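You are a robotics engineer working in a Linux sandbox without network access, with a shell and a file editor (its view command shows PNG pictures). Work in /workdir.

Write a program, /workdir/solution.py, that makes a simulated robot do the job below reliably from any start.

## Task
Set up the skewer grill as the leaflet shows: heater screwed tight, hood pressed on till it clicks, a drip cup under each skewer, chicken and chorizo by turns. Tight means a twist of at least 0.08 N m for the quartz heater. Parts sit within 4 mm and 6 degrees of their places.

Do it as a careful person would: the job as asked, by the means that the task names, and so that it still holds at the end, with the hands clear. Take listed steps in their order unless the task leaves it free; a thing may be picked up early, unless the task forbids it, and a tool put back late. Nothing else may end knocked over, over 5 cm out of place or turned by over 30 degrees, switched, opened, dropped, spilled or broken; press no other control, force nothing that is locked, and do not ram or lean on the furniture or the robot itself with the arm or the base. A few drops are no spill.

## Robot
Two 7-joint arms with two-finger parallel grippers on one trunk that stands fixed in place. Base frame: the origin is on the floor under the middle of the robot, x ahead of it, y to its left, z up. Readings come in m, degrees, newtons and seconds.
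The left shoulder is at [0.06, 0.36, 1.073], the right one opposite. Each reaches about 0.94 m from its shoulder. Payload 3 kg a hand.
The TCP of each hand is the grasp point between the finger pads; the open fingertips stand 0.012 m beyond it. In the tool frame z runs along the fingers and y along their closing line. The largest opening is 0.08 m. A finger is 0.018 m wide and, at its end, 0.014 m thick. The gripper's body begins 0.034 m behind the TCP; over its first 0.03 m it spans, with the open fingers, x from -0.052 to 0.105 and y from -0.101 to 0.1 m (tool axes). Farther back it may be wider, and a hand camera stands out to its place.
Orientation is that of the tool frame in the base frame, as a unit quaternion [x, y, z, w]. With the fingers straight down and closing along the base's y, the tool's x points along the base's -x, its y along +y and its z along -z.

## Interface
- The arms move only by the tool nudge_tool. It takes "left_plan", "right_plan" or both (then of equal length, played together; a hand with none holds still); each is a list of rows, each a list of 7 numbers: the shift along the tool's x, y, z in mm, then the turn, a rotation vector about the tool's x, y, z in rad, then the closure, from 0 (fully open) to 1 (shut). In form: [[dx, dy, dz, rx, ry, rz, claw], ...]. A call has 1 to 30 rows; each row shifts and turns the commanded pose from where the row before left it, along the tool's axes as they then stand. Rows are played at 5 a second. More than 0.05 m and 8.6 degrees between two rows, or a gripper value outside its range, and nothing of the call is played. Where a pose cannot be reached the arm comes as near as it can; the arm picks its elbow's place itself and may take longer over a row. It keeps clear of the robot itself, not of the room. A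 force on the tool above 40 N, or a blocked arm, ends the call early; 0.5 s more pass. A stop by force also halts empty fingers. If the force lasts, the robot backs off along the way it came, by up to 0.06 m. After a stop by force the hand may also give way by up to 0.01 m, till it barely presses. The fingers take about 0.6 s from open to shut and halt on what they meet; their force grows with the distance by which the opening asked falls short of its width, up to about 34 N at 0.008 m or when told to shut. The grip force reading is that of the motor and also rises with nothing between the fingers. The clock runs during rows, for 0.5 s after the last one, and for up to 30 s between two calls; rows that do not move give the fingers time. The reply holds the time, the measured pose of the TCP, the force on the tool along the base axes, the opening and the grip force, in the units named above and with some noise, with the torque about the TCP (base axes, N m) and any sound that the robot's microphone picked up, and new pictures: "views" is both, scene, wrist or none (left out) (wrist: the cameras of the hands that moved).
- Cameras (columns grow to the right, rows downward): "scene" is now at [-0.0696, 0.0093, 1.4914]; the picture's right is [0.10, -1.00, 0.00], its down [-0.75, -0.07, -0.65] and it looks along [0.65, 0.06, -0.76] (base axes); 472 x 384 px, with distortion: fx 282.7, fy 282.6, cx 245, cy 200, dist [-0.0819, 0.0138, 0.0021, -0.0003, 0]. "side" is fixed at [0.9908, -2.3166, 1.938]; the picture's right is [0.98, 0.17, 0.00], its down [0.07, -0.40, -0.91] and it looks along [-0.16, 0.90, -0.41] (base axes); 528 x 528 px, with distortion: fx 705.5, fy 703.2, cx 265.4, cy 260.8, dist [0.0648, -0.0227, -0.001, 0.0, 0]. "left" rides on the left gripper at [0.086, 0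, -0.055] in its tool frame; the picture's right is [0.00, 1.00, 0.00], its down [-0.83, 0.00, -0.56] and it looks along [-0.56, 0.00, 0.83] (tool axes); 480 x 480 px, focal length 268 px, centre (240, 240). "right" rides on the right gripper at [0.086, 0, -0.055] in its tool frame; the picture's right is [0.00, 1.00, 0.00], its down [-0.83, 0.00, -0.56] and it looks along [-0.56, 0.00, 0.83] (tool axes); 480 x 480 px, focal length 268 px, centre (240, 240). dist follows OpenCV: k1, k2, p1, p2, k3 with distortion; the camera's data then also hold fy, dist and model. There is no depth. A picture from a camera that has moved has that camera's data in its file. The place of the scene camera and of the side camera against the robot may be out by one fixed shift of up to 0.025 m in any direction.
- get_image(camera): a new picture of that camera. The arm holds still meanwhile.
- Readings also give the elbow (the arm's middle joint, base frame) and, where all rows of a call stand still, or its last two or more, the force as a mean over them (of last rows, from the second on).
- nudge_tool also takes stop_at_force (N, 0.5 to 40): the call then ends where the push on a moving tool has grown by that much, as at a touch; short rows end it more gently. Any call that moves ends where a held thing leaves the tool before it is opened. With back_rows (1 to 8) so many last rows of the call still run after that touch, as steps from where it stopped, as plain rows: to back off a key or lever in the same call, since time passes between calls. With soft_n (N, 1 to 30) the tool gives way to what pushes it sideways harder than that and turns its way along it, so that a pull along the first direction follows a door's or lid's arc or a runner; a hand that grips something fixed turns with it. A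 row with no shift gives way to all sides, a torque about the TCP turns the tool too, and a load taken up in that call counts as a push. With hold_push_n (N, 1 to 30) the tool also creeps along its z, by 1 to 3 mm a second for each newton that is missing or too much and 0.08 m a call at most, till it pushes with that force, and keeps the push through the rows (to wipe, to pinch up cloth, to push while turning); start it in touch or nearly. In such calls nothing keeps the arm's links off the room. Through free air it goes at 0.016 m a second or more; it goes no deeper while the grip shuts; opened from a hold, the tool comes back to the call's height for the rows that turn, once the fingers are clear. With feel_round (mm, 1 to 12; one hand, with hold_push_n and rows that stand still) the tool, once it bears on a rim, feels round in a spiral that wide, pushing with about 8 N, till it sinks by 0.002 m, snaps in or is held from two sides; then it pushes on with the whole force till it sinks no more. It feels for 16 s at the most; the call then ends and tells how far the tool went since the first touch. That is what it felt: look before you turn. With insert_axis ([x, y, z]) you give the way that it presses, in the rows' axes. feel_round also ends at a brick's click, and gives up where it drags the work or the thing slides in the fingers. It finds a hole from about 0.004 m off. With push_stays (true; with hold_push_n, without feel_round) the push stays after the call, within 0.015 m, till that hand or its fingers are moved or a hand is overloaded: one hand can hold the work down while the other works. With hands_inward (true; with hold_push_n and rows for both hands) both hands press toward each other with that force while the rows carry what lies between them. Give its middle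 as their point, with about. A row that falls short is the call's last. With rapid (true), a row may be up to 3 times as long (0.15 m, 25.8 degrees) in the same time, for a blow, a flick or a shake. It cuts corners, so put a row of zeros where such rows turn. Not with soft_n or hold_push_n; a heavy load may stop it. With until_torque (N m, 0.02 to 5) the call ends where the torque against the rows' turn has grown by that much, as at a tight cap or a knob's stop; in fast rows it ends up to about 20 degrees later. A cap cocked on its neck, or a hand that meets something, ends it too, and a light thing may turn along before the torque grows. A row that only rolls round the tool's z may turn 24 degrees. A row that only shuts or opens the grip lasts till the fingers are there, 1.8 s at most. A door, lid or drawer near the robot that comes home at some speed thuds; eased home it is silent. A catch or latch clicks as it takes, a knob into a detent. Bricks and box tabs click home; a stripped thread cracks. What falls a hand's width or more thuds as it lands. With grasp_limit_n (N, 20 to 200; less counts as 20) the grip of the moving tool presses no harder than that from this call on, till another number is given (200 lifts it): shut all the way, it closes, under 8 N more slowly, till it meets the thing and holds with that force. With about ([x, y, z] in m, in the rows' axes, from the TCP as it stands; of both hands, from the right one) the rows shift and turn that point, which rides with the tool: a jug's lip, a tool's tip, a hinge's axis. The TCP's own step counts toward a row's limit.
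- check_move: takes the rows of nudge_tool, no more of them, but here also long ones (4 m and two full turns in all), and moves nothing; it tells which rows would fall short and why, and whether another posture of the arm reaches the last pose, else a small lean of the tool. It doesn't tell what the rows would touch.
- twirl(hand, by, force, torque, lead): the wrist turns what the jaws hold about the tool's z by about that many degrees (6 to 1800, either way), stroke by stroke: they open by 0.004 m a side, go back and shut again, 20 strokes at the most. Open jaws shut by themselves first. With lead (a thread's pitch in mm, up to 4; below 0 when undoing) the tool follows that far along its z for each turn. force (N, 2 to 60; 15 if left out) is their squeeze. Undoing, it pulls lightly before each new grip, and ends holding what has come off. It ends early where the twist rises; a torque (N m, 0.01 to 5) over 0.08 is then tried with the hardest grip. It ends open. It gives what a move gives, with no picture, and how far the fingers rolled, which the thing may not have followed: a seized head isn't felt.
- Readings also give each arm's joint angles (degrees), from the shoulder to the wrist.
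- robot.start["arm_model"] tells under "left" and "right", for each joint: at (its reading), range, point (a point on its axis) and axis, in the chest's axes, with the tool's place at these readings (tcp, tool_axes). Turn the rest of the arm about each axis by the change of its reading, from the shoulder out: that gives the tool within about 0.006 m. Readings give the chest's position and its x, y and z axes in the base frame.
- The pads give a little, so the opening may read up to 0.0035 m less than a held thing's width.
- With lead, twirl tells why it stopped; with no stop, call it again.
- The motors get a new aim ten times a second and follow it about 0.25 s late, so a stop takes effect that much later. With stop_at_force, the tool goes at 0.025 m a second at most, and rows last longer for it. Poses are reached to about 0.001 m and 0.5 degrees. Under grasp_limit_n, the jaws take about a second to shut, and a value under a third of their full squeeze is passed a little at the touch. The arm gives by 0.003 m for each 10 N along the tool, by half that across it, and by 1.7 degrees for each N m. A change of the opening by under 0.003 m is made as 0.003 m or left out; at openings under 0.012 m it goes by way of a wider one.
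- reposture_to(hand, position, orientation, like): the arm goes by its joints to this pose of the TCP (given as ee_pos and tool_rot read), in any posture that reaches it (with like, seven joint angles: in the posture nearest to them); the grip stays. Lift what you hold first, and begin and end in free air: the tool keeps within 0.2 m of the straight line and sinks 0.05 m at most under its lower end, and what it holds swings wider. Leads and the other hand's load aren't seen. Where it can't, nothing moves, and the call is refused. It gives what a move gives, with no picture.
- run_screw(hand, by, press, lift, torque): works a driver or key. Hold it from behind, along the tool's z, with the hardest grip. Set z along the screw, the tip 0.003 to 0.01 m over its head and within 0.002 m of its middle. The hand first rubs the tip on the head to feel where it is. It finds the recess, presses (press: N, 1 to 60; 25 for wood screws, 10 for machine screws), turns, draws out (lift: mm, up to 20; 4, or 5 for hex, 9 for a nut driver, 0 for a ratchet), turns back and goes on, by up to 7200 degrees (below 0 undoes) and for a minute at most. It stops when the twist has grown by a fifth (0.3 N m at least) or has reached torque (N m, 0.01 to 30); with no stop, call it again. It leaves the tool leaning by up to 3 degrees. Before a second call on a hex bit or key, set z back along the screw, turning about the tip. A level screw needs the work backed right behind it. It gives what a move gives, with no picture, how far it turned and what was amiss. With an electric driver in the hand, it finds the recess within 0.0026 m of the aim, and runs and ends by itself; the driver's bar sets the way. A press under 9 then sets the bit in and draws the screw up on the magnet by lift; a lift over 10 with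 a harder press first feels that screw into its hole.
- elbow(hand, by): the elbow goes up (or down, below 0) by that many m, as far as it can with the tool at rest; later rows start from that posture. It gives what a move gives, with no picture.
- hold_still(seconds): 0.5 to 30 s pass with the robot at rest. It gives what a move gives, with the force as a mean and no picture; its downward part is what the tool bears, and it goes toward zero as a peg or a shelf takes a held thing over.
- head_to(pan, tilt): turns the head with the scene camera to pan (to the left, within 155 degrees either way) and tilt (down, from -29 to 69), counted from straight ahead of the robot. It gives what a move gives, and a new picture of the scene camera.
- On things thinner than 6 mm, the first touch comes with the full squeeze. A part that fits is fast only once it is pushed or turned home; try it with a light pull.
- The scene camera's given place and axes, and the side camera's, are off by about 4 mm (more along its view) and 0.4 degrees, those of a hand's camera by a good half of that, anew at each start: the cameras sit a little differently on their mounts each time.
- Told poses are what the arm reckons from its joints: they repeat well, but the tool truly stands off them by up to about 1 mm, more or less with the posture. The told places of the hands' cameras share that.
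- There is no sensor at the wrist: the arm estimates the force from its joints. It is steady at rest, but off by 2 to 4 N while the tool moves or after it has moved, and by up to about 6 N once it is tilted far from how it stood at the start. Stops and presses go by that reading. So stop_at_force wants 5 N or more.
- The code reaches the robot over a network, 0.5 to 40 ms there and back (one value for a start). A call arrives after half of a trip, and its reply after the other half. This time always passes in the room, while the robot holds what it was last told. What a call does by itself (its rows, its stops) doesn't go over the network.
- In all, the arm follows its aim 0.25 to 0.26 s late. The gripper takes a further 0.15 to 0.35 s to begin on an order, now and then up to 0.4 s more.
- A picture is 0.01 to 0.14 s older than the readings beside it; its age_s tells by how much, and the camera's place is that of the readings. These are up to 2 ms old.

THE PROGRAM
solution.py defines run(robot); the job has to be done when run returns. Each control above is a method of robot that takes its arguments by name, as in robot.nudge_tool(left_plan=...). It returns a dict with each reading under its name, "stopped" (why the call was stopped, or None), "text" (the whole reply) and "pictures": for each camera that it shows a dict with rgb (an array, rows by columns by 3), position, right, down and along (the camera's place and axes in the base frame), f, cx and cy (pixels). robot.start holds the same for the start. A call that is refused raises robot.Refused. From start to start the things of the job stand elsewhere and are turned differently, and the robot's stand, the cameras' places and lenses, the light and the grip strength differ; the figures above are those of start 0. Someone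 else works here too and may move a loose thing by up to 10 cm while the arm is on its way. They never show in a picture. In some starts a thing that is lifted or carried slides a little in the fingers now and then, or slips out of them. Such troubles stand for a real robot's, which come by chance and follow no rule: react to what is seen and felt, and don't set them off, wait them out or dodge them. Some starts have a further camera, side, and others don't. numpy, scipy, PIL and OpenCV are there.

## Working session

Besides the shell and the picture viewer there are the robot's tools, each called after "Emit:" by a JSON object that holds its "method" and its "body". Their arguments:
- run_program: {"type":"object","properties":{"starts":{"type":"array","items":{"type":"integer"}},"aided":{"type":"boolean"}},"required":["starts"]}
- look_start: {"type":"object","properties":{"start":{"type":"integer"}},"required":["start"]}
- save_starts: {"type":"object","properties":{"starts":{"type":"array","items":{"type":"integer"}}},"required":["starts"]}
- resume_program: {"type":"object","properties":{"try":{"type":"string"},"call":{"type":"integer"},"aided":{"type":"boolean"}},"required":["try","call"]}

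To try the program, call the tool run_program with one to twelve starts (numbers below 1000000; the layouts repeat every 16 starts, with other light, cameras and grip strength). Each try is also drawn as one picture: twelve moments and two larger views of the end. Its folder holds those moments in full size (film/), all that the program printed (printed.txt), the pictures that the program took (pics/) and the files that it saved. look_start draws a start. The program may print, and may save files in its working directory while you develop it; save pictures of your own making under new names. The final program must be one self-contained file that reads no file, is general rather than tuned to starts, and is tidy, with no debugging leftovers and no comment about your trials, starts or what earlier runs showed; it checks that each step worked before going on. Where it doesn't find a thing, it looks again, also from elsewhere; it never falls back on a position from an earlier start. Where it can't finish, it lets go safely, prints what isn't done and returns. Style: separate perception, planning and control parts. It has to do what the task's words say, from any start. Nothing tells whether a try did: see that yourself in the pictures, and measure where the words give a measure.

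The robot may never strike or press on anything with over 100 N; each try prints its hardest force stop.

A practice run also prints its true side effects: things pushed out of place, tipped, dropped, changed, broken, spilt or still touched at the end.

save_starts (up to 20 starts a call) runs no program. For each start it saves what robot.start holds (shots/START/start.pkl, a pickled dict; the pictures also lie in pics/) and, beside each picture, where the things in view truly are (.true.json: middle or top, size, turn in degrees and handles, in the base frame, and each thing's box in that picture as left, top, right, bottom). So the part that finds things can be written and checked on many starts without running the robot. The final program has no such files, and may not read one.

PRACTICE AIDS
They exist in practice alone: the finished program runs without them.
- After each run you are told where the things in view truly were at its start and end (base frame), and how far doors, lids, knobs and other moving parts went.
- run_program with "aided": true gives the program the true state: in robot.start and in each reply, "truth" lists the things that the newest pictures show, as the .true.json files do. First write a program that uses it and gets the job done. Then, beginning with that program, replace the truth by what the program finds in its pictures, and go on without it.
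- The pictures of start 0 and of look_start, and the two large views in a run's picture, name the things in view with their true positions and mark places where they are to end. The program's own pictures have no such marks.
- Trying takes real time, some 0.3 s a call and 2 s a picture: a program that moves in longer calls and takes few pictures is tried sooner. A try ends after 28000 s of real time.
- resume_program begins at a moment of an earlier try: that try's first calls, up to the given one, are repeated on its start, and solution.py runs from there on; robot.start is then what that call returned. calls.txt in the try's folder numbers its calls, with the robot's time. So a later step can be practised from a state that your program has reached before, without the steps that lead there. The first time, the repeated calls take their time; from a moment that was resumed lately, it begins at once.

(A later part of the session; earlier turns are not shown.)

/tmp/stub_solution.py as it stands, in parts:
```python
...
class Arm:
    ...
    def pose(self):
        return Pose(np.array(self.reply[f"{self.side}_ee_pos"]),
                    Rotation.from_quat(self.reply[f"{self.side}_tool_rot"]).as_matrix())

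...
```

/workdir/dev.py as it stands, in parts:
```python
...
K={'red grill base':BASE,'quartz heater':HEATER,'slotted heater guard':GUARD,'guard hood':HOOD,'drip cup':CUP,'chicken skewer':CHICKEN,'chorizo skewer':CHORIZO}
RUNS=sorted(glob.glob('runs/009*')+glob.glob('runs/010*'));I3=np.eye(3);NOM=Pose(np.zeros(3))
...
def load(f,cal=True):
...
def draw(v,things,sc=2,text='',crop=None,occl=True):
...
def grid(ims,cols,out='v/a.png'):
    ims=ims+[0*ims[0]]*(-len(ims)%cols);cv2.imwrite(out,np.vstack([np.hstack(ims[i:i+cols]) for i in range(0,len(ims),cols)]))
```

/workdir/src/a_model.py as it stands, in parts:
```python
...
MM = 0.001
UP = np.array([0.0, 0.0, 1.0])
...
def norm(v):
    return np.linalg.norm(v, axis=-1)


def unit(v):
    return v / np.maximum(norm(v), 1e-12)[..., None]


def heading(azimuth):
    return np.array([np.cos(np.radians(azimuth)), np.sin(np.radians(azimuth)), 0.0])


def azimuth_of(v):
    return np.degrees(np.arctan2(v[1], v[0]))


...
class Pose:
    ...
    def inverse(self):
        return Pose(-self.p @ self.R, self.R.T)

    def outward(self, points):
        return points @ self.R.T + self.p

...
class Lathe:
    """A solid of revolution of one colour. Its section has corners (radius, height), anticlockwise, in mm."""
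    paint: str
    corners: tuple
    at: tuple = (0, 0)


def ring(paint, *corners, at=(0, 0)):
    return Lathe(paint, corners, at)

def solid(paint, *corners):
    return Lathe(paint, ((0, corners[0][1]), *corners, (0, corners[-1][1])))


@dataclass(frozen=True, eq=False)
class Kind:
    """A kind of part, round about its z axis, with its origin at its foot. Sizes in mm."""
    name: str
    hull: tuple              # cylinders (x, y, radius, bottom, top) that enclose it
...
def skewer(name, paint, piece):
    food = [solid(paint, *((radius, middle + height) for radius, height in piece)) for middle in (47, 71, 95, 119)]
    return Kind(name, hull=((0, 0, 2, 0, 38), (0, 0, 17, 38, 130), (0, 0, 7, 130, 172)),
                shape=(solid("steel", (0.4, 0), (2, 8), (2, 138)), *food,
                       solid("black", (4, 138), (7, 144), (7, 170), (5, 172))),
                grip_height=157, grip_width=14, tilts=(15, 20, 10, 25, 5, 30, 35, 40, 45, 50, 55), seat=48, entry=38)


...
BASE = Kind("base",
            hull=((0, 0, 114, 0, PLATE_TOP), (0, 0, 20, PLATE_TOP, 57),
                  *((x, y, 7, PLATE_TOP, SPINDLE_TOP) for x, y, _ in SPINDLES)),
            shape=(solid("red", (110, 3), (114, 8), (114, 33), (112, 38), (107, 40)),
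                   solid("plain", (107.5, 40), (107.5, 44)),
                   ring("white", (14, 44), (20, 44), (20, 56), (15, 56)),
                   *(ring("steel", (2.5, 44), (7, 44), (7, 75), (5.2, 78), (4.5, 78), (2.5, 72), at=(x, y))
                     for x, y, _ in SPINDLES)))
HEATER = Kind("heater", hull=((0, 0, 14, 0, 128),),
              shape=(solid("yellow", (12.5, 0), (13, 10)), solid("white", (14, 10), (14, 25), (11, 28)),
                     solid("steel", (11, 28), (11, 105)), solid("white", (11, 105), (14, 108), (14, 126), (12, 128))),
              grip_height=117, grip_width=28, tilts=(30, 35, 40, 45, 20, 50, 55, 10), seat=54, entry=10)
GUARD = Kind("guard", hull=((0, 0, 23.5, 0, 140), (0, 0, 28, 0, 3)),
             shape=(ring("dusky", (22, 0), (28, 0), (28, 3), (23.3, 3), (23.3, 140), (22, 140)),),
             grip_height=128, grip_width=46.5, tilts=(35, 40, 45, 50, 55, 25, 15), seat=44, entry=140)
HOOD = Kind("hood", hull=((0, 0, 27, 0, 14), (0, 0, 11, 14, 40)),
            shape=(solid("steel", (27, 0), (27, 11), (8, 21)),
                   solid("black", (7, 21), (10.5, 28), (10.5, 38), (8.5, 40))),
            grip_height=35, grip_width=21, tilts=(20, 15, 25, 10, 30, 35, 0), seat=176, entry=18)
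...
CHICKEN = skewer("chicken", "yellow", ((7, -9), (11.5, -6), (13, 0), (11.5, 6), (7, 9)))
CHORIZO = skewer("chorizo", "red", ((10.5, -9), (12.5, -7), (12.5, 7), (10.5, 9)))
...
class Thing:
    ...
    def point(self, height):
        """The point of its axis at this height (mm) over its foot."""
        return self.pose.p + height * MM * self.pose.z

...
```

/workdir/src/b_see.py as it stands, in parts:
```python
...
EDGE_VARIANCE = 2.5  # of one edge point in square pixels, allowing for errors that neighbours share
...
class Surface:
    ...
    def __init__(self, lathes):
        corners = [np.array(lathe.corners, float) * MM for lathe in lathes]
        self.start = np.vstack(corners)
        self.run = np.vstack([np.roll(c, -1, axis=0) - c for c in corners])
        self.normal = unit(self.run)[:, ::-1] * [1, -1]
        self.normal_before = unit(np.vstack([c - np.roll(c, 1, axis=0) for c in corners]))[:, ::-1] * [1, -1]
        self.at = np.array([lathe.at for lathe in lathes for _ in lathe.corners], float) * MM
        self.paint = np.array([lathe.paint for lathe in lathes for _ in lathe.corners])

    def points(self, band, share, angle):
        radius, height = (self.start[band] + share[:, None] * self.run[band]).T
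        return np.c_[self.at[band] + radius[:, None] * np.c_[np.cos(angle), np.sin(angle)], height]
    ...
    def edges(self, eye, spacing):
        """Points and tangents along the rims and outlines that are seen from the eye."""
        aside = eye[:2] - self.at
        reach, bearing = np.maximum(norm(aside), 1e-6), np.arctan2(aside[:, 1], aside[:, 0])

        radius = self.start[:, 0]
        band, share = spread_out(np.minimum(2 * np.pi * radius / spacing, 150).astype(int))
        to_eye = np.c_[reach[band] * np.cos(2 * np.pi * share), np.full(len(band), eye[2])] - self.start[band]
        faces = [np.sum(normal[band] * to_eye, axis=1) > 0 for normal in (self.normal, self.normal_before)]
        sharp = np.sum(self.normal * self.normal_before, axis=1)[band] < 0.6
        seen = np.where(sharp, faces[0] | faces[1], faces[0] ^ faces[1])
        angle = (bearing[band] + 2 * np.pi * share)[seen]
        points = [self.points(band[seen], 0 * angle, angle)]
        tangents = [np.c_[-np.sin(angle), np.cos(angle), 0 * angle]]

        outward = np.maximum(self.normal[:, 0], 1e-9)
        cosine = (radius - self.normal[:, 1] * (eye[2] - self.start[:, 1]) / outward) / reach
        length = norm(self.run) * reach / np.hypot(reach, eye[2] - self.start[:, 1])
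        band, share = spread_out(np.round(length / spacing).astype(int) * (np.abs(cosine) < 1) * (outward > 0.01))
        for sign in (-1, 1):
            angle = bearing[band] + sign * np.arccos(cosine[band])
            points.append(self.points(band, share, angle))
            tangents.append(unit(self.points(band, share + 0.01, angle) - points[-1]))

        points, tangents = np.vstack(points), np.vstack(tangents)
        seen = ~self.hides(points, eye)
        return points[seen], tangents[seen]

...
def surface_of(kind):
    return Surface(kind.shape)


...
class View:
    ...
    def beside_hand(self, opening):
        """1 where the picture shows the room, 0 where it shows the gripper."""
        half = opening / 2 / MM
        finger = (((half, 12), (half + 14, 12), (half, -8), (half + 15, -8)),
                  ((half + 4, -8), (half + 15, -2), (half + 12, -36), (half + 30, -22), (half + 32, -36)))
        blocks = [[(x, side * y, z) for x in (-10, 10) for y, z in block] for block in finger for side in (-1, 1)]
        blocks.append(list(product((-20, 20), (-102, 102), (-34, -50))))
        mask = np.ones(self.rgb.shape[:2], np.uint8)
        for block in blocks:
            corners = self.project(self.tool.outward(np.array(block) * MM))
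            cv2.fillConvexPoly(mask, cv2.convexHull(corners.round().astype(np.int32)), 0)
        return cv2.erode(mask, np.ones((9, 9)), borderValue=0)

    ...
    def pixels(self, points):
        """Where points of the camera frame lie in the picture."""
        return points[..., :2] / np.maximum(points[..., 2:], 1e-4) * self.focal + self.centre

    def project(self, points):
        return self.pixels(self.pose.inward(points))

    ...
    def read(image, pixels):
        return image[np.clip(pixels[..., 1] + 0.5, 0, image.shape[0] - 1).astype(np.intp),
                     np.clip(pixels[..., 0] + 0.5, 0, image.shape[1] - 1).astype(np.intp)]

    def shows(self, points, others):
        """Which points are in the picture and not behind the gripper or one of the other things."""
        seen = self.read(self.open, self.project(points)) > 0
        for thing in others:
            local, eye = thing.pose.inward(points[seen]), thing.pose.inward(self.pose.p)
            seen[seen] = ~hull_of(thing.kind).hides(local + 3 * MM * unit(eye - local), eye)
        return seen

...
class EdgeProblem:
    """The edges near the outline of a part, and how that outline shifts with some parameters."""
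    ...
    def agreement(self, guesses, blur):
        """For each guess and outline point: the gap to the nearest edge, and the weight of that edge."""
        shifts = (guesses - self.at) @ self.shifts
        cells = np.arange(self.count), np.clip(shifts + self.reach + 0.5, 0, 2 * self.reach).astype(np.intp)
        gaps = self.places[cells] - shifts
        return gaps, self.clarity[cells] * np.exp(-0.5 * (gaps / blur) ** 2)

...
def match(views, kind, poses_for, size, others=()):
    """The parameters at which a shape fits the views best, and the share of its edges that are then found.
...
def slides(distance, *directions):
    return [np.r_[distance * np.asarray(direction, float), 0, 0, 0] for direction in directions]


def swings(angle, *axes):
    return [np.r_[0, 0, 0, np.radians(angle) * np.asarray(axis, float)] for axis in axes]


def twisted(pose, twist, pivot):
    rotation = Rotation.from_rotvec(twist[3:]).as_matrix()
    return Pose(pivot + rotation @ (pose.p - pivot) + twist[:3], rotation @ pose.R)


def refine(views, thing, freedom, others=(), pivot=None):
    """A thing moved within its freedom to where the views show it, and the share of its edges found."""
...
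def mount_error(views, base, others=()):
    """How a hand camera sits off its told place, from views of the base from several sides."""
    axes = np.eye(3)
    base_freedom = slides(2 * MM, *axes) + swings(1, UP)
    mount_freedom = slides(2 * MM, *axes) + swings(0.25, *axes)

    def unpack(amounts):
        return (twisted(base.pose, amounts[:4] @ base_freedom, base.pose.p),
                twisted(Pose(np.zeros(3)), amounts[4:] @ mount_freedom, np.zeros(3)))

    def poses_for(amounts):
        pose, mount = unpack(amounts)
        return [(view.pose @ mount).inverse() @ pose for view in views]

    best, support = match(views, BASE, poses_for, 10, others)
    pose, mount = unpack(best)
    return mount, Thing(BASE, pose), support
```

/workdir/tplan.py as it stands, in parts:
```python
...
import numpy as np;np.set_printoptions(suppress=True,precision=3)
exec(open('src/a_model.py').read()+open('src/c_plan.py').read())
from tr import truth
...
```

View /workdir/v/a.png

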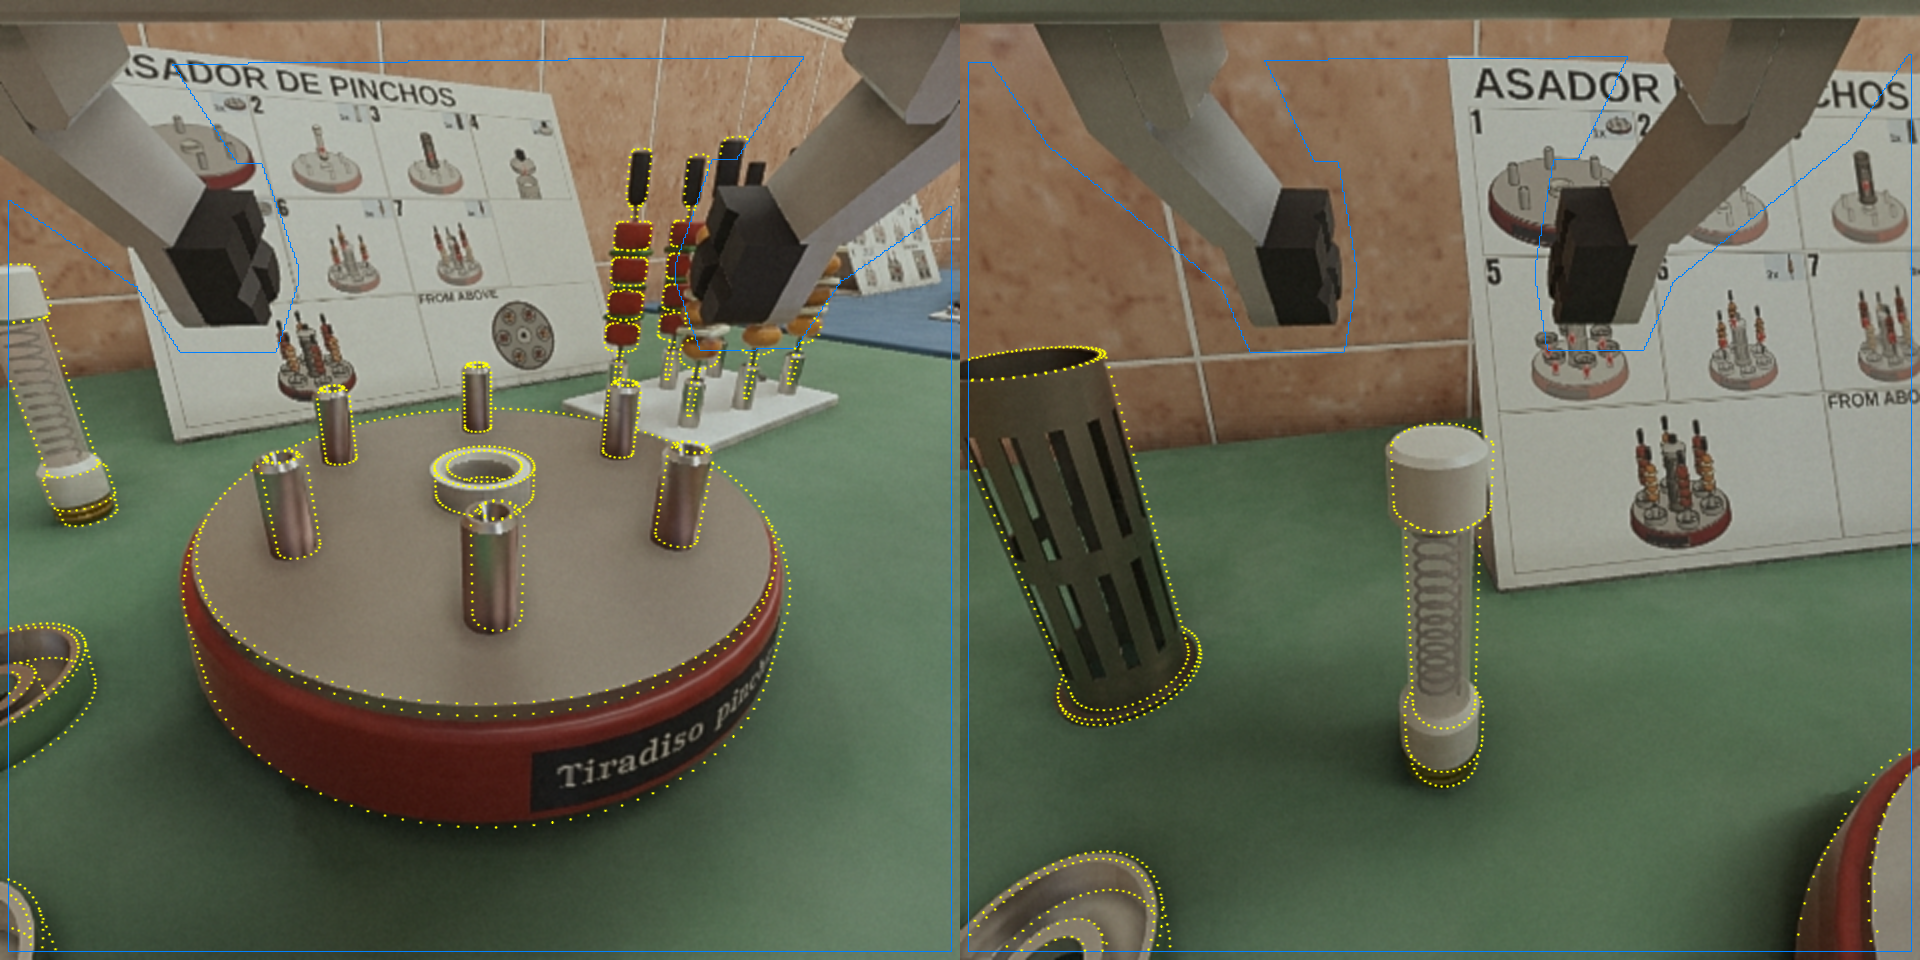

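```bash
cd /workdir && python3 - <<'E'
s=open('src/a_model.py').read()
s=s.replace('''    at: tuple = (0, 0)


def ring''','''    at: tuple = (0, 0)
    rounded: bool = False   # its corners stand for a smooth curve and show no rims


def ring''').replace('''(0, corners[-1][1])))

''','''(0, corners[-1][1])))


def lump(paint, *corners):
    return replace(solid(paint, *corners), rounded=True)

''')
s=s.replace('food = [solid(','food = [lump(').replace('solid("black"','lump("black"').replace('solid("red"','lump("red"')
open('src/a_model.py','w').write(s)
s=open('src/b_see.py').read()
s=s.replace('''for _ in lathe.corners])

    def points''','''for _ in lathe.corners])
        self.sharp = np.array([not lathe.rounded for lathe in lathes for _ in lathe.corners])

    def points''').replace('''        sharp = np.sum(self.normal * self.normal_before, axis=1)[band] < 0.6
        seen = np.where(sharp,''','''        seen = np.where(self.sharp[band],''')
s=s.replace('''        finger = (((half, 12), (half + 14, 12), (half, -8), (half + 15, -8)),
                  ((half + 4, -8), (half + 15, -2), (half + 12, -36), (half + 30, -22), (half + 32, -36)))
        blocks = [[(x, side * y, z) for x in (-10, 10) for y, z in block] for block in finger for side in (-1, 1)]
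        blocks.append(list(product((-20, 20), (-102, 102), (-34, -50))))''','''        finger = (((0, 10), (14, 10), (0, -5), (15, -5)), ((10, -6), (15, -3), (19, -34), (38, -26), (40, -36)))
        blocks = [[(x, side * (half + y), z) for x in (-9, 9) for y, z in block] for block in finger for side in (-1, 1)]
        blocks.append(list(product((-16, 16), (-102, 102), (-37, -50))))''').replace('np.ones((9, 9))','np.ones((7, 7))')
s=s.replace("mount_freedom = slides(2 * MM, *axes) +","mount_freedom = slides(2 * MM, *axes[:2]) + slides(4 * MM, axes[2]) +")
open('src/b_see.py','w').write(s)
E
cat > dims.py <<'E'
from dev import *
import dev
from multiprocessing import Pool
# python3 dims.py kind iters
kind={k.name:k for k in K.values()}[sys.argv[1]]
TAGS={'base':['calib','heater_above','cup_above'],'heater':['heater_hover','heater_between','heater_above','heater_done','screw'],'guard':['guard_hover','guard_between','guard_above','guard_done','heater_hover','hood_above'],
'hood':['hood_hover','hood_between','hood_above','hood_done','chicken_done'],'cup':['cup_hover','cup_between','cup_above','cup_done'],'chicken':['chicken_hover','chicken_between','chicken_above','chicken_done'],'chorizo':['chorizo_hover','chorizo_between','chorizo_above','chorizo_done']}[kind.name]
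files=[f for i,R in enumerate(RUNS) for t in TAGS for f in (lambda L:L if t=='calib' else L[i%len(L):][:1] if L else [])(sorted(glob.glob(f'{R}/p*_{t}.pkl'))) if 'start7/p008' not in f]
nl=4 if kind is BASE else len(kind.shape)
def pack(k): return np.r_[np.concatenate([np.ravel(l.corners) for l in k.shape[:nl]]),norm(np.array(k.shape[-1].at))].astype(float)
def unpack(x):
    sh=[];i=0
    for l in kind.shape[:nl]:
        n=len(l.corners);sh.append(replace(l,corners=tuple(map(tuple,x[i:i+2*n].reshape(-1,2)))));i+=2*n
    if kind is BASE: sh=sh[:3]+[replace(sh[3],at=tuple(x[-1]*heading(60*j)[:2])) for j in range(6)]
    return replace(kind,shape=tuple(sh))
def one(a):
    f,x=a;k=unpack(x);v=load(f);T=[t for t in v.T if t.kind is kind and t.t['tilt']<5]
    if not T: return None
    t=min(T,key=lambda t:norm(t.point(kind.grip_height)-(v.tool.p+(0.07*v.tool.z if 'hover' in f or 'done' in f else 0))));oth=[o for o in v.T if o is not t and not(o.kind is HEATER and kind is GUARD)and not(o.kind is GUARD and kind is HOOD)]
    fr=np.array(slides(1.2*MM,*I3)+swings(0.4,UP)+swings(1.5 if kind in(CHICKEN,CHORIZO) else 0.7 if 'above' in f and kind is not BASE else 0.2,*I3[:2]))
    t0=Thing(k,t.pose);cam=v.pose.inverse();pf=lambda a:[cam@twisted(t0.pose,a@fr,t0.middle)]
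    best,s=match([v],k,pf,6,oth);pose=pf(best)[0];S=surface_of(k);eye=pose.inverse().p
    pr=EdgeProblem([v],k,pf,best,0,oth)
    if pr.count<25: return None
    P,Tn=S.edges(eye,2.5*norm(eye-k.length/2*MM*UP)/v.focal);m=v.shows(v.pose.outward(pose.outward(P)),oth);P,Tn=P[m],Tn[m]
    px=v.pixels(pose.outward(P));n=unit(v.pixels(pose.outward(P+1e-4*Tn))-px)[:,::-1]*[1,-1]
    rz=np.stack([norm(P[:,None,:2]-S.at),P[:,2:]+0*S.at[:,0]],-1)-S.start;u=np.clip((rz*S.run).sum(-1)/(S.run**2).sum(-1),0,1)
    b=(norm(rz-u[...,None]*S.run)+1e-7*(u>0.9999)).argmin(1);u=u[np.arange(len(P)),b]
    D=lambda d:((v.pixels(pose.outward(P+1e-5*d))-px)*n).sum(1)*100
    dr=D(np.c_[unit(P[:,:2]-S.at[b]),0*u]);dz=D(UP+0*P);da=D(np.c_[unit(S.at[b]),0*u])
    idx=[];nx=[];o=0
    for j,l in enumerate(k.shape):
        c=len(l.corners);idx+=[o+i for i in range(c)];nx+=[o+(i+1)%c for i in range(c)]
        if j<nl-1:o+=c
    i0=np.array(idx)[b];i1=np.array(nx)[b];J=np.zeros((len(P),len(x)));r=np.arange(len(P))
    J[r,2*i0]+=dr*(1-u);J[r,2*i1]+=dr*u;J[r,2*i0+1]+=dz*(1-u);J[r,2*i1+1]+=dz*u;J[:,-1]=da
    g,w=pr.agreement(best[None],1.2);g=g[0];w1=w[0];w=w[0]/EDGE_VARIANCE;A=pr.shifts.T
    Hp=np.linalg.inv(A.T@(A*w[:,None])+np.eye(6));C=J.T@(A*w[:,None]);key=2*i0+(u>1e-3)
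    return J.T@(J*w[:,None])-C@Hp@C.T,J.T@(w*g)-C@Hp@(A.T@(w*g)-best),s,np.bincount(key,w1,len(x)),np.bincount(key,None,len(x)),best[:3]*1.2
x=x0=pack(kind)
with Pool(2) as p:
  for it in range(int(sys.argv[2])):
    r=[q for q in p.map(one,[(f,x) for f in files]) if q];H=sum(q[0] for q in r);g=sum(q[1] for q in r)
    d=np.linalg.solve(H+np.eye(len(x))*13,g-3*(x-x0));x=x+1.4*d;print(it,round(np.mean([q[2] for q in r]),3),np.abs(d).max().round(2),np.mean([q[5] for q in r],0),np.std([q[5] for q in r],0)) if it in(0,int(sys.argv[2])-1) else 0
W=sum(q[3] for q in r);N=sum(q[4] for q in r);i=0
for l in unpack(x).shape[:nl]:
    o=[]
    for c in l.corners:
        o.append(f'({c[0]:.1f},{c[1]:.1f})'+(f'c{W[i]/N[i]:.2f}' if N[i]>20 else '')+(f' s{W[i+1]/N[i+1]:.2f}' if N[i+1]>20 else ''));i+=2
    print(' ',l.paint,' '.join(o))
print(' ring',x[-1])
E
time python3 dims.py base 6
```

```text
0 0.597 1.33 [-0.17  0.18 -0.35] [0.7  0.78 0.71]
5 0.668 0.67 [-0.11  0.14 -0.11] [0.71 0.79 0.72]
  red (0.0,3.0) (109.4,3.6)c0.88 s0.76 (114.3,11.0)c0.82 s0.69 (112.8,33.0)c0.83 s0.85 (112.1,37.6)c0.81 (107.0,40.0) (0.0,40.0)
  plain (0.0,40.0) (106.5,38.2) s0.93 (107.5,43.5)c0.87 (0.0,44.0)
  white (14.2,43.3)c0.48 (19.7,43.5) s0.57 (20.3,55.6)c0.91 (15.7,55.7)c0.72
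  steel (2.5,44.0) (7.2,43.4)c0.71 s0.69 (7.4,75.5)c0.42 s0.33 (4.8,77.7)c0.59 (4.8,77.8)c0.55 (2.5,71.9)c0.36
 ring 76.26718707981622
real	0m54.248s
user	1m32.876s
sys	0m11.800s
```

```bash
cd /workdir && python3 - <<'E'
s=open('src/a_model.py').read()
s=s.replace('(110, 3), (114, 8), (114, 33), (112, 38), (107, 40)','(109.5, 3.5), (113.3, 8), (113.3, 34), (112, 38), (107, 40)').replace('(14, 44), (20, 44), (20, 56), (15, 56)','(15, 44), (20, 44), (20, 56), (15.5, 56)').replace('(2.5, 44), (7, 44), (7, 75), (5.2, 78), (4.5, 78), (2.5, 72)','(2.5, 44), (7, 44), (7, 76), (5, 78), (2.5, 72)')
open('src/a_model.py','w').write(s)
E
cat > t2.py <<'E'
from dev import *
v=load('runs/010_start9/p036*');b,s=refine([v],v.base,slides(3*MM,*I3)+swings(2,UP));a=draw(v,[b],4,str(s))[700:1900,0:1400]
v=load('runs/010_start4/p020*');b,s=refine([v],v.base,slides(3*MM,*I3)+swings(2,UP));c=draw(v,[b],4,str(s))[700:1900,1200:]
cv2.imwrite('v/a.png',np.hstack([a,c]))
E
python3 t2.py
```

```text
(no output)
```

View /workdir/v/a.png

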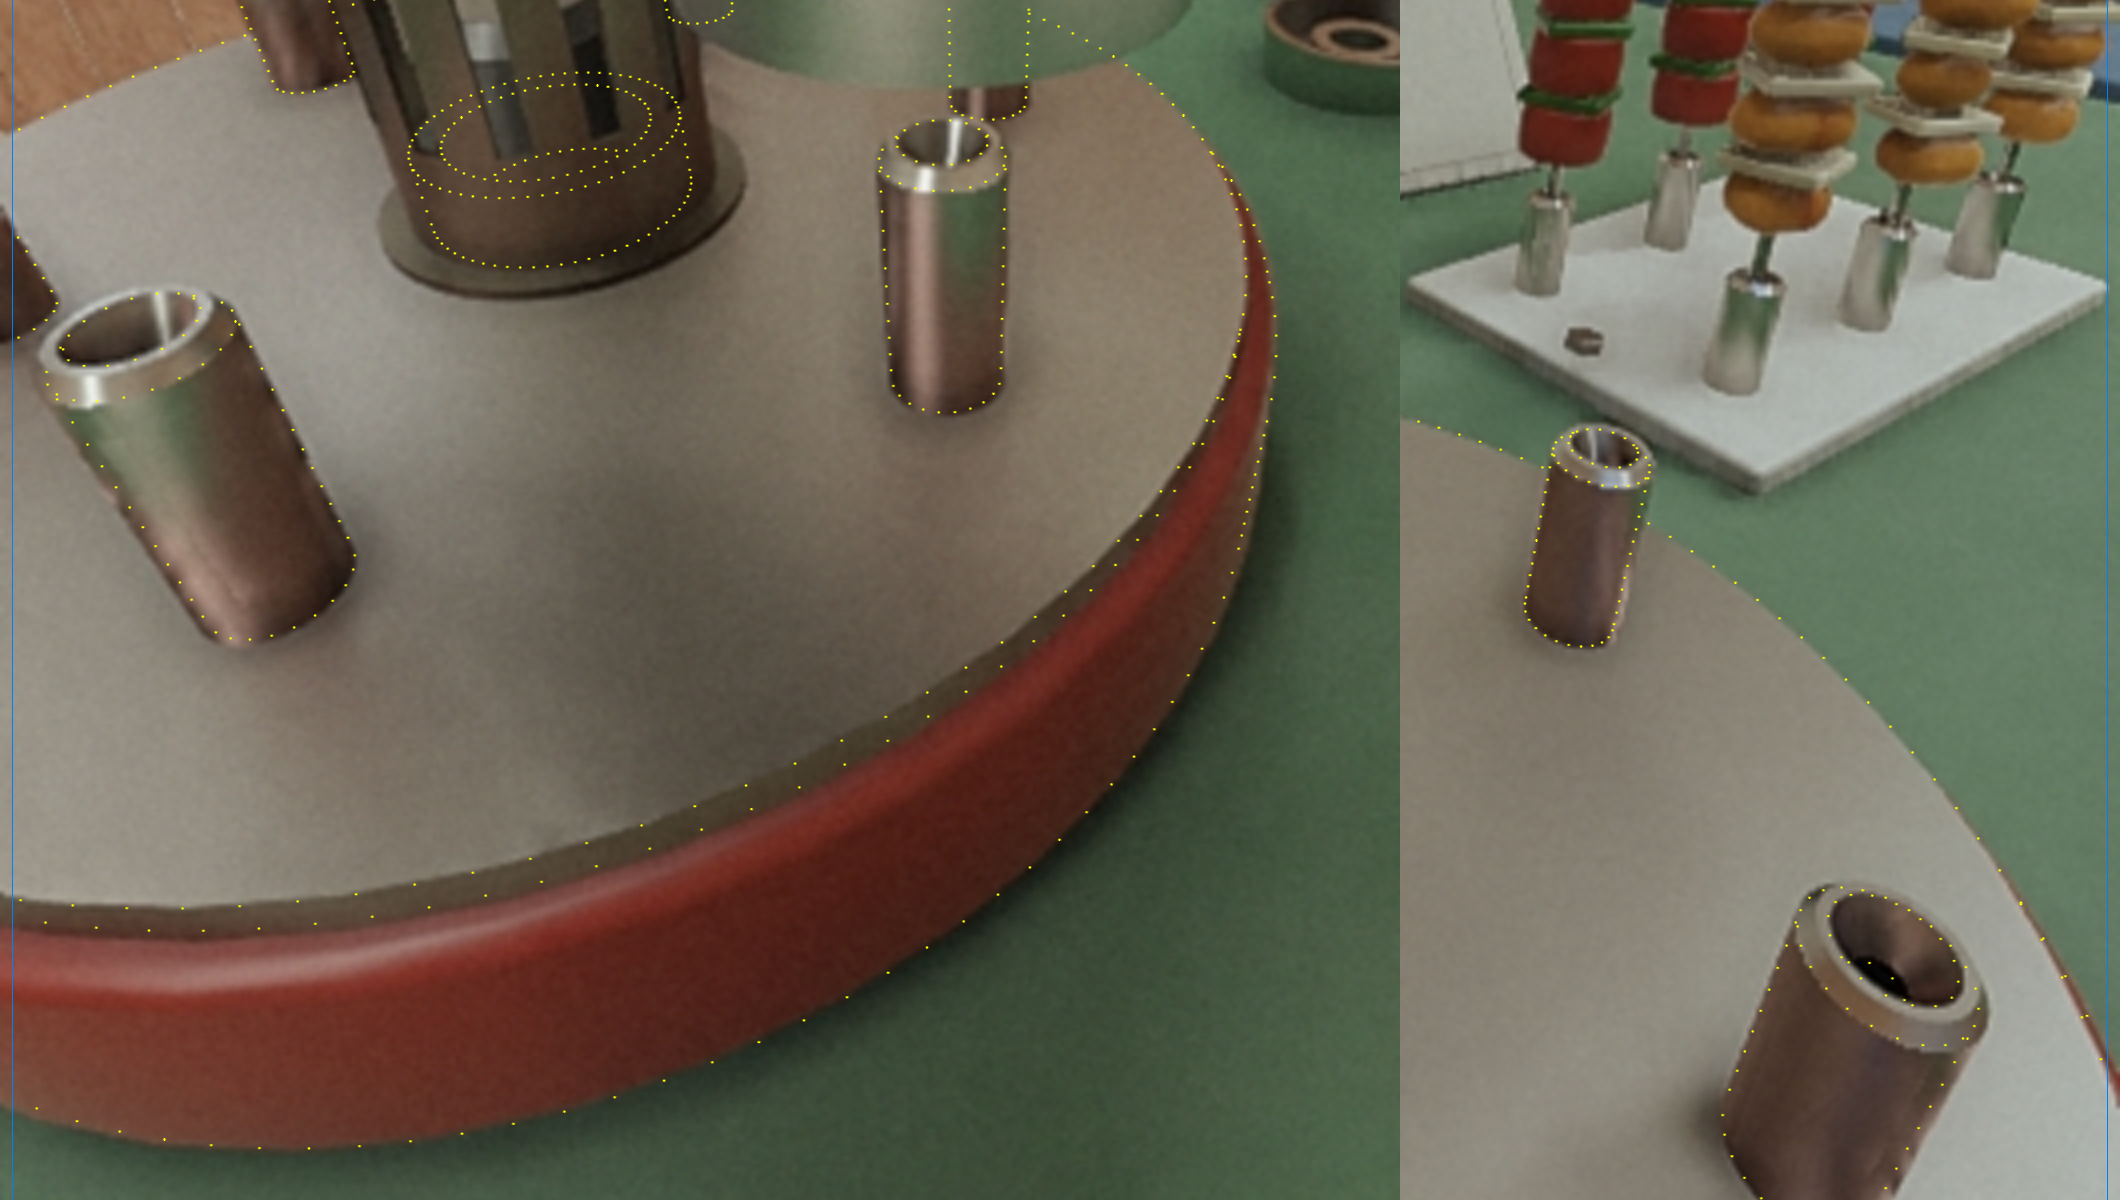

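```bash
cd /workdir && python3 - <<'E'
s=open('src/a_model.py').read()
s=s.replace('(112, 38), (107, 40)','(112, 38), (108.5, 39.4)').replace('(107.5, 40), (107.5, 44)','(107.5, 39.5), (107.5, 44)').replace('(2.5, 44), (7, 44), (7, 76), (5, 78), (2.5, 72)','(2.5, 44), (7.5, 44), (7.5, 76), (6, 78), (4.8, 78), (2.5, 72)')
open('src/a_model.py','w').write(s)
E
cat > cal.py <<'E'
from dev import *
M={};E=[]
for R in RUNS:
    for h,ns in(('left',(5,6,7,8)),('right',(9,10,11,12))):
        V=[load(f'{R}/p{n:03d}*',False) for n in ns if not(R.endswith('start7') and n==8)]
        b0,s0=refine(V[:1],V[0].base,slides(3*MM,*I3)+swings(2,UP))
        m,b,s=mount_error(V,b0);M[R,h]=(m.p,m.R)
        V=[load(v.f,False) for v in V]
        for v in V:v.pose=v.pose@m
        e=np.std([refine([v],b,slides(3*MM,*I3)+swings(2,UP))[0].pose.p for v in V],0)/MM
        E.append(np.r_[m.p/MM,np.degrees(Rotation.from_matrix(m.R).as_rotvec()),(b.pose.p-V[0].base.pose.p)/MM,azimuth_of(b.pose.R[:,0])-V[0].base.t['yaw'],s,e])
E=np.array(E)
for i in(0,1):print(E[i::2].mean(0),'\n',E[i::2].std(0),'\n',np.abs(E[i::2]).max(0))
pickle.dump(M,open('mounts.pkl','wb'))
E
python3 cal.py; python3 dims.py base 6
```

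```text
[ 0.2   0.43 -0.25  0.09 -0.03  0.06  0.03  0.35 -0.33 -0.04  0.6   0.21  0.12  0.27] 
 [1.33 0.88 3.16 0.15 0.2  0.13 0.63 0.81 0.77 0.38 0.03 0.16 0.09 0.26] 
 [2.24 1.83 6.31 0.35 0.45 0.27 1.26 1.83 2.5  0.89 0.66 0.73 0.36 1.15]
[-1.38  0.93  0.18  0.06  0.09  0.02 -0.05 -0.16 -0.35  0.07  0.59  0.17  0.13  0.22] 
 [1.37 1.09 2.71 0.15 0.17 0.18 0.81 0.63 0.44 0.37 0.01 0.1  0.08 0.11] 
 [3.81 3.07 6.68 0.31 0.38 0.27 1.75 1.52 1.31 0.54 0.62 0.47 0.39 0.55]
0 0.602 1.82 [ 0.03  0.18 -0.3 ] [0.72 0.85 0.68]
5 0.67 0.31 [ 0.03  0.2  -0.08] [0.7  0.83 0.67]
  red (0.0,3.5) (109.5,3.8)c0.88 s0.75 (114.2,11.1)c0.82 s0.70 (112.6,34.0)c0.84 s0.86 (112.0,37.7)c0.81 (108.5,39.4) (0.0,39.4)
  plain (-0.0,39.5) (106.8,38.7) s0.93 (107.5,43.6)c0.87 (0.0,44.0)
  white (14.6,43.4) (19.7,43.5) s0.57 (20.3,55.6)c0.91 (15.7,55.7)c0.72
  steel (2.5,44.0) (7.2,43.4)c0.70 s0.69 (7.4,75.5)c0.42 s0.34 (4.8,77.7)c0.59 (4.8,77.8)c0.52 (2.5,72.0)c0.38
 ring 76.24948174955834
```

```bash
cd /workdir && python3 - <<'E'
s=open('src/a_model.py').read()
s=s.replace('(109.5, 3.5), (113.3, 8), (113.3, 34), (112, 38), (108.5, 39.4)','(109.3, 4), (113.8, 11), (112.5, 34), (111.7, 38), (108, 39.2)').replace('(107.5, 39.5), (107.5, 44)','(106.8, 39.3), (107.2, 44)').replace('(2.5, 44), (7.5, 44), (7.5, 76), (6, 78), (4.8, 78), (2.5, 72)','(2.5, 44), (7.3, 44), (7.4, 76), (4.8, 78), (2.5, 72)').replace('(15, 44), (20, 44), (20, 56), (15.5, 56)','(14.5, 44), (19.8, 44), (20.2, 56), (15.7, 56)')
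open('src/a_model.py','w').write(s)
E
sed -i 's/b=(norm(rz-u\[...,None\]\*S.run)+1e-7\*(u>0.9999)).argmin(1)/b=(norm(rz-u[...,None]*S.run)+1e-5*(u>0.99)).argmin(1)/' dims.py
python3 cal.py; for k in heater guard hood cup chicken chorizo; do echo $k; python3 dims.py $k 8; done
```

```text
[-0.1   0.34  0.24  0.05 -0.    0.04 -0.09  0.25 -0.25  0.    0.66  0.15  0.11  0.24] 
 [1.31 0.84 3.15 0.16 0.2  0.13 0.62 0.8  0.68 0.39 0.03 0.15 0.08 0.24] 
 [2.61 1.84 5.83 0.32 0.42 0.24 1.29 1.7  2.32 0.97 0.7  0.65 0.37 1.07]
[-1.06  1.17  0.52  0.05  0.04  0.05 -0.14 -0.02 -0.1   0.01  0.65  0.12  0.11  0.18] 
 [1.34 1.15 2.73 0.14 0.17 0.19 0.77 0.62 0.44 0.36 0.01 0.08 0.07 0.09] 
 [3.59 3.39 6.49 0.3  0.36 0.33 1.61 1.57 1.06 0.5  0.67 0.38 0.33 0.49]
heater
0 0.447 0.45 [-0.5   0.46 -0.1 ] [1.2  1.   0.71]
7 0.694 0.07 [ 0.48 -0.04  0.21] [0.61 0.93 0.67]
  yellow (0.0,0.0) (13.1,0.5)c0.75 s0.59 (14.1,11.4)c0.86 (0.0,10.0)
  white (0.0,10.0) (14.1,11.4)c0.87 s0.74 (14.2,29.0)c0.77 (14.2,29.1)c0.78 (0.0,28.0)
  steel (0.0,28.0) (10.7,27.8) s0.60 (10.5,103.6)c0.69 (-0.0,105.0)
  white (0.0,105.0) (10.5,103.6)c0.70 s0.57 (14.0,106.6)c0.67 s0.78 (14.0,125.7)c0.74 s0.54 (12.2,127.7)c0.59 (0.0,128.0)
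 ring 0.0
guard
0 0.69 0.77 [-0.11  0.2  -0.34] [0.66 0.86 0.81]
7 0.741 0.05 [-0.2   0.33 -0.14] [0.69 0.85 0.79]
  dusky (22.0,-0.0) (27.9,0.1)c0.95 (28.2,0.7)c0.81 (23.2,1.7)c0.55 s0.81 (23.0,139.9)c0.66 s0.83 (21.8,140.2)c0.85
 ring 0.0
hood
0 0.672 0.59 [-0.39  0.14  0.08] [0.61 0.82 0.75]
7 0.75 0.29 [-0.15  0.12 -0.27] [0.57 0.8  0.71]
  steel (0.0,0.0) (27.0,0.1)c0.73 s0.60 (27.2,11.2)c0.81 s0.56 (7.6,20.0)c0.61 (0.0,21.0)
  black (0.0,21.0) (6.9,20.0) s0.76 (10.6,25.4)c0.71 s0.90 (10.6,38.0)c0.90 s0.81 (9.0,39.9)c0.81 s0.95 (0.0,40.2)
 ring 0.0
cup
0 0.547 0.48 [-0.01  0.16 -0.18] [0.53 0.73 0.59]
7 0.714 0.31 [ 0.01  0.18 -0.03] [0.52 0.72 0.56]
  steel (9.1,1.3)c0.47 (25.2,-0.0)c0.69 s0.64 (26.5,16.0)c0.78 (23.9,16.1)c0.78 (22.9,3.0)c0.47 (12.3,2.5)c0.44 s0.43 (12.6,11.2)c0.78 (8.0,11.0)c0.87
 ring 0.0
chicken
0 0.36 0.58 [ 0.41  0.05 -0.2 ] [0.64 0.69 0.52]
7 0.433 0.11 [ 0.08 -0.06  0.05] [0.5  0.56 0.48]
  steel (0.0,0.0) (0.7,-0.0)c0.07 s0.15 (1.5,8.1)c0.10 s0.30 (1.9,138.0) (0.0,138.0)
  yellow (0.0,38.0) (7.0,38.0) (11.2,40.9)c0.29 s0.32 (12.8,47.4)c0.42 s0.45 (13.5,53.4)c0.28 (7.0,56.0) (0.0,56.0)
  yellow (0.0,62.0) (7.0,62.0) (11.6,66.4)c0.44 s0.23 (12.8,70.7)c0.29 s0.28 (13.2,77.7)c0.15 (7.0,80.0) (0.0,80.0)
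  yellow (0.0,86.0) (7.0,86.0) (11.2,89.1)c0.46 s0.55 (13.6,94.1)c0.47 s0.33 (12.5,101.2)c0.04 (7.0,104.0) (0.0,104.0)
  yellow (0.0,110.0) (6.9,110.2) (11.4,113.9)c0.40 s0.47 (13.6,119.7)c0.47 s0.55 (12.0,123.9)c0.46 s0.42 (6.5,127.2) (-0.0,128.0)
  black (0.0,138.0) (3.5,138.5)c0.75 s0.79 (6.5,142.4)c0.71 s0.88 (6.7,170.2)c0.87 s0.83 (5.6,171.4)c0.82 (0.0,172.1)
 ring 0.0
chorizo
0 0.503 0.7 [0.54 0.02 0.95] [0.83 0.57 0.93]
7 0.616 0.11 [ 0.43 -0.07  0.3 ] [0.64 0.5  0.48]
  steel (0.0,0.0) (0.8,-0.1)c0.15 s0.17 (1.4,8.1)c0.09 s0.27 (2.2,138.0) (0.0,138.0)
  red (0.0,38.0) (9.9,38.3)c0.61 s0.55 (11.8,41.9)c0.71 s0.65 (13.6,54.5)c0.34 (10.5,56.0) (0.0,56.0)
  red (0.0,62.0) (10.4,62.1) (12.2,64.7)c0.62 s0.60 (13.4,79.2)c0.34 (10.5,80.0) (0.0,80.0)
  red (0.0,86.0) (10.4,86.1) (12.8,89.0)c0.62 s0.61 (13.2,102.5)c0.26 (10.5,104.0) (0.0,104.0)
  red (0.0,110.0) (10.5,110.0) (12.9,111.9)c0.66 s0.84 (13.0,125.9)c0.85 s0.89 (12.1,127.7)c0.86 (0.0,128.0)
  black (0.0,138.0) (3.6,138.4)c0.66 s0.81 (6.5,142.4)c0.53 s0.93 (6.7,170.0)c0.85 s0.92 (5.6,171.2)c0.89 (-0.0,172.0)
 ring 0.0
```

```bash
cd /workdir && cat > t2.py <<'E'
from dev import *
acc={}
for R in RUNS:
  for f in glob.glob(R+'/p*_guard_[ads]*')+glob.glob(R+'/p*_heater_[hb]*')+glob.glob(R+'/p*_cup_above*')+glob.glob(R+'/p008*'):
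    v=load(f)
    for t in v.T:
        if t.kind in(CHICKEN,CHORIZO,HEATER) and not(t.kind is HEATER and 'heater' not in f):
            e=v.pose.p-t.middle
            if t.kind is not HEATER and (abs(unit(e)[2])>0.25 or norm(e)>0.36): continue
            oth=[o for o in v.T if o is not t]
            if not v.shows(np.array([t.point(h) for h in(30,60,90,120)]),oth).all():continue
            t,s=refine([v],t,slides(MM,*I3)+swings(1.5,*I3[:2]),oth,t.middle)
            side=unit(np.cross(t.pose.z,e));P=t.pose.p+np.arange(175,-5,-1/6)[:,None,None]*MM*t.pose.z+np.arange(-25,25,1/6)[None,:,None]*MM*side
            acc.setdefault(t.kind.name,[]).append(cv2.remap(v.d['pictures'][v.h]['rgb'],v.project(P).astype(np.float32),None,cv2.INTER_CUBIC))
ims=[]
for k,L in acc.items():
  for im in (np.mean(L,0),L[0]):
    im=np.clip(im*1.3,0,255).astype(np.uint8)[...,::-1].copy()
    for z in range(0,175,10):
        cv2.putText(im,str(z),(0,(175-z)*6),0,0.4,(0,255,255))
        for x in range(-20,21,5):cv2.circle(im,((x+25)*6,(175-z)*6),1,(255,0,255),-1)
    ims.append(im)
grid(ims,6)
E
python3 t2.py
```

```text
(no output)
```

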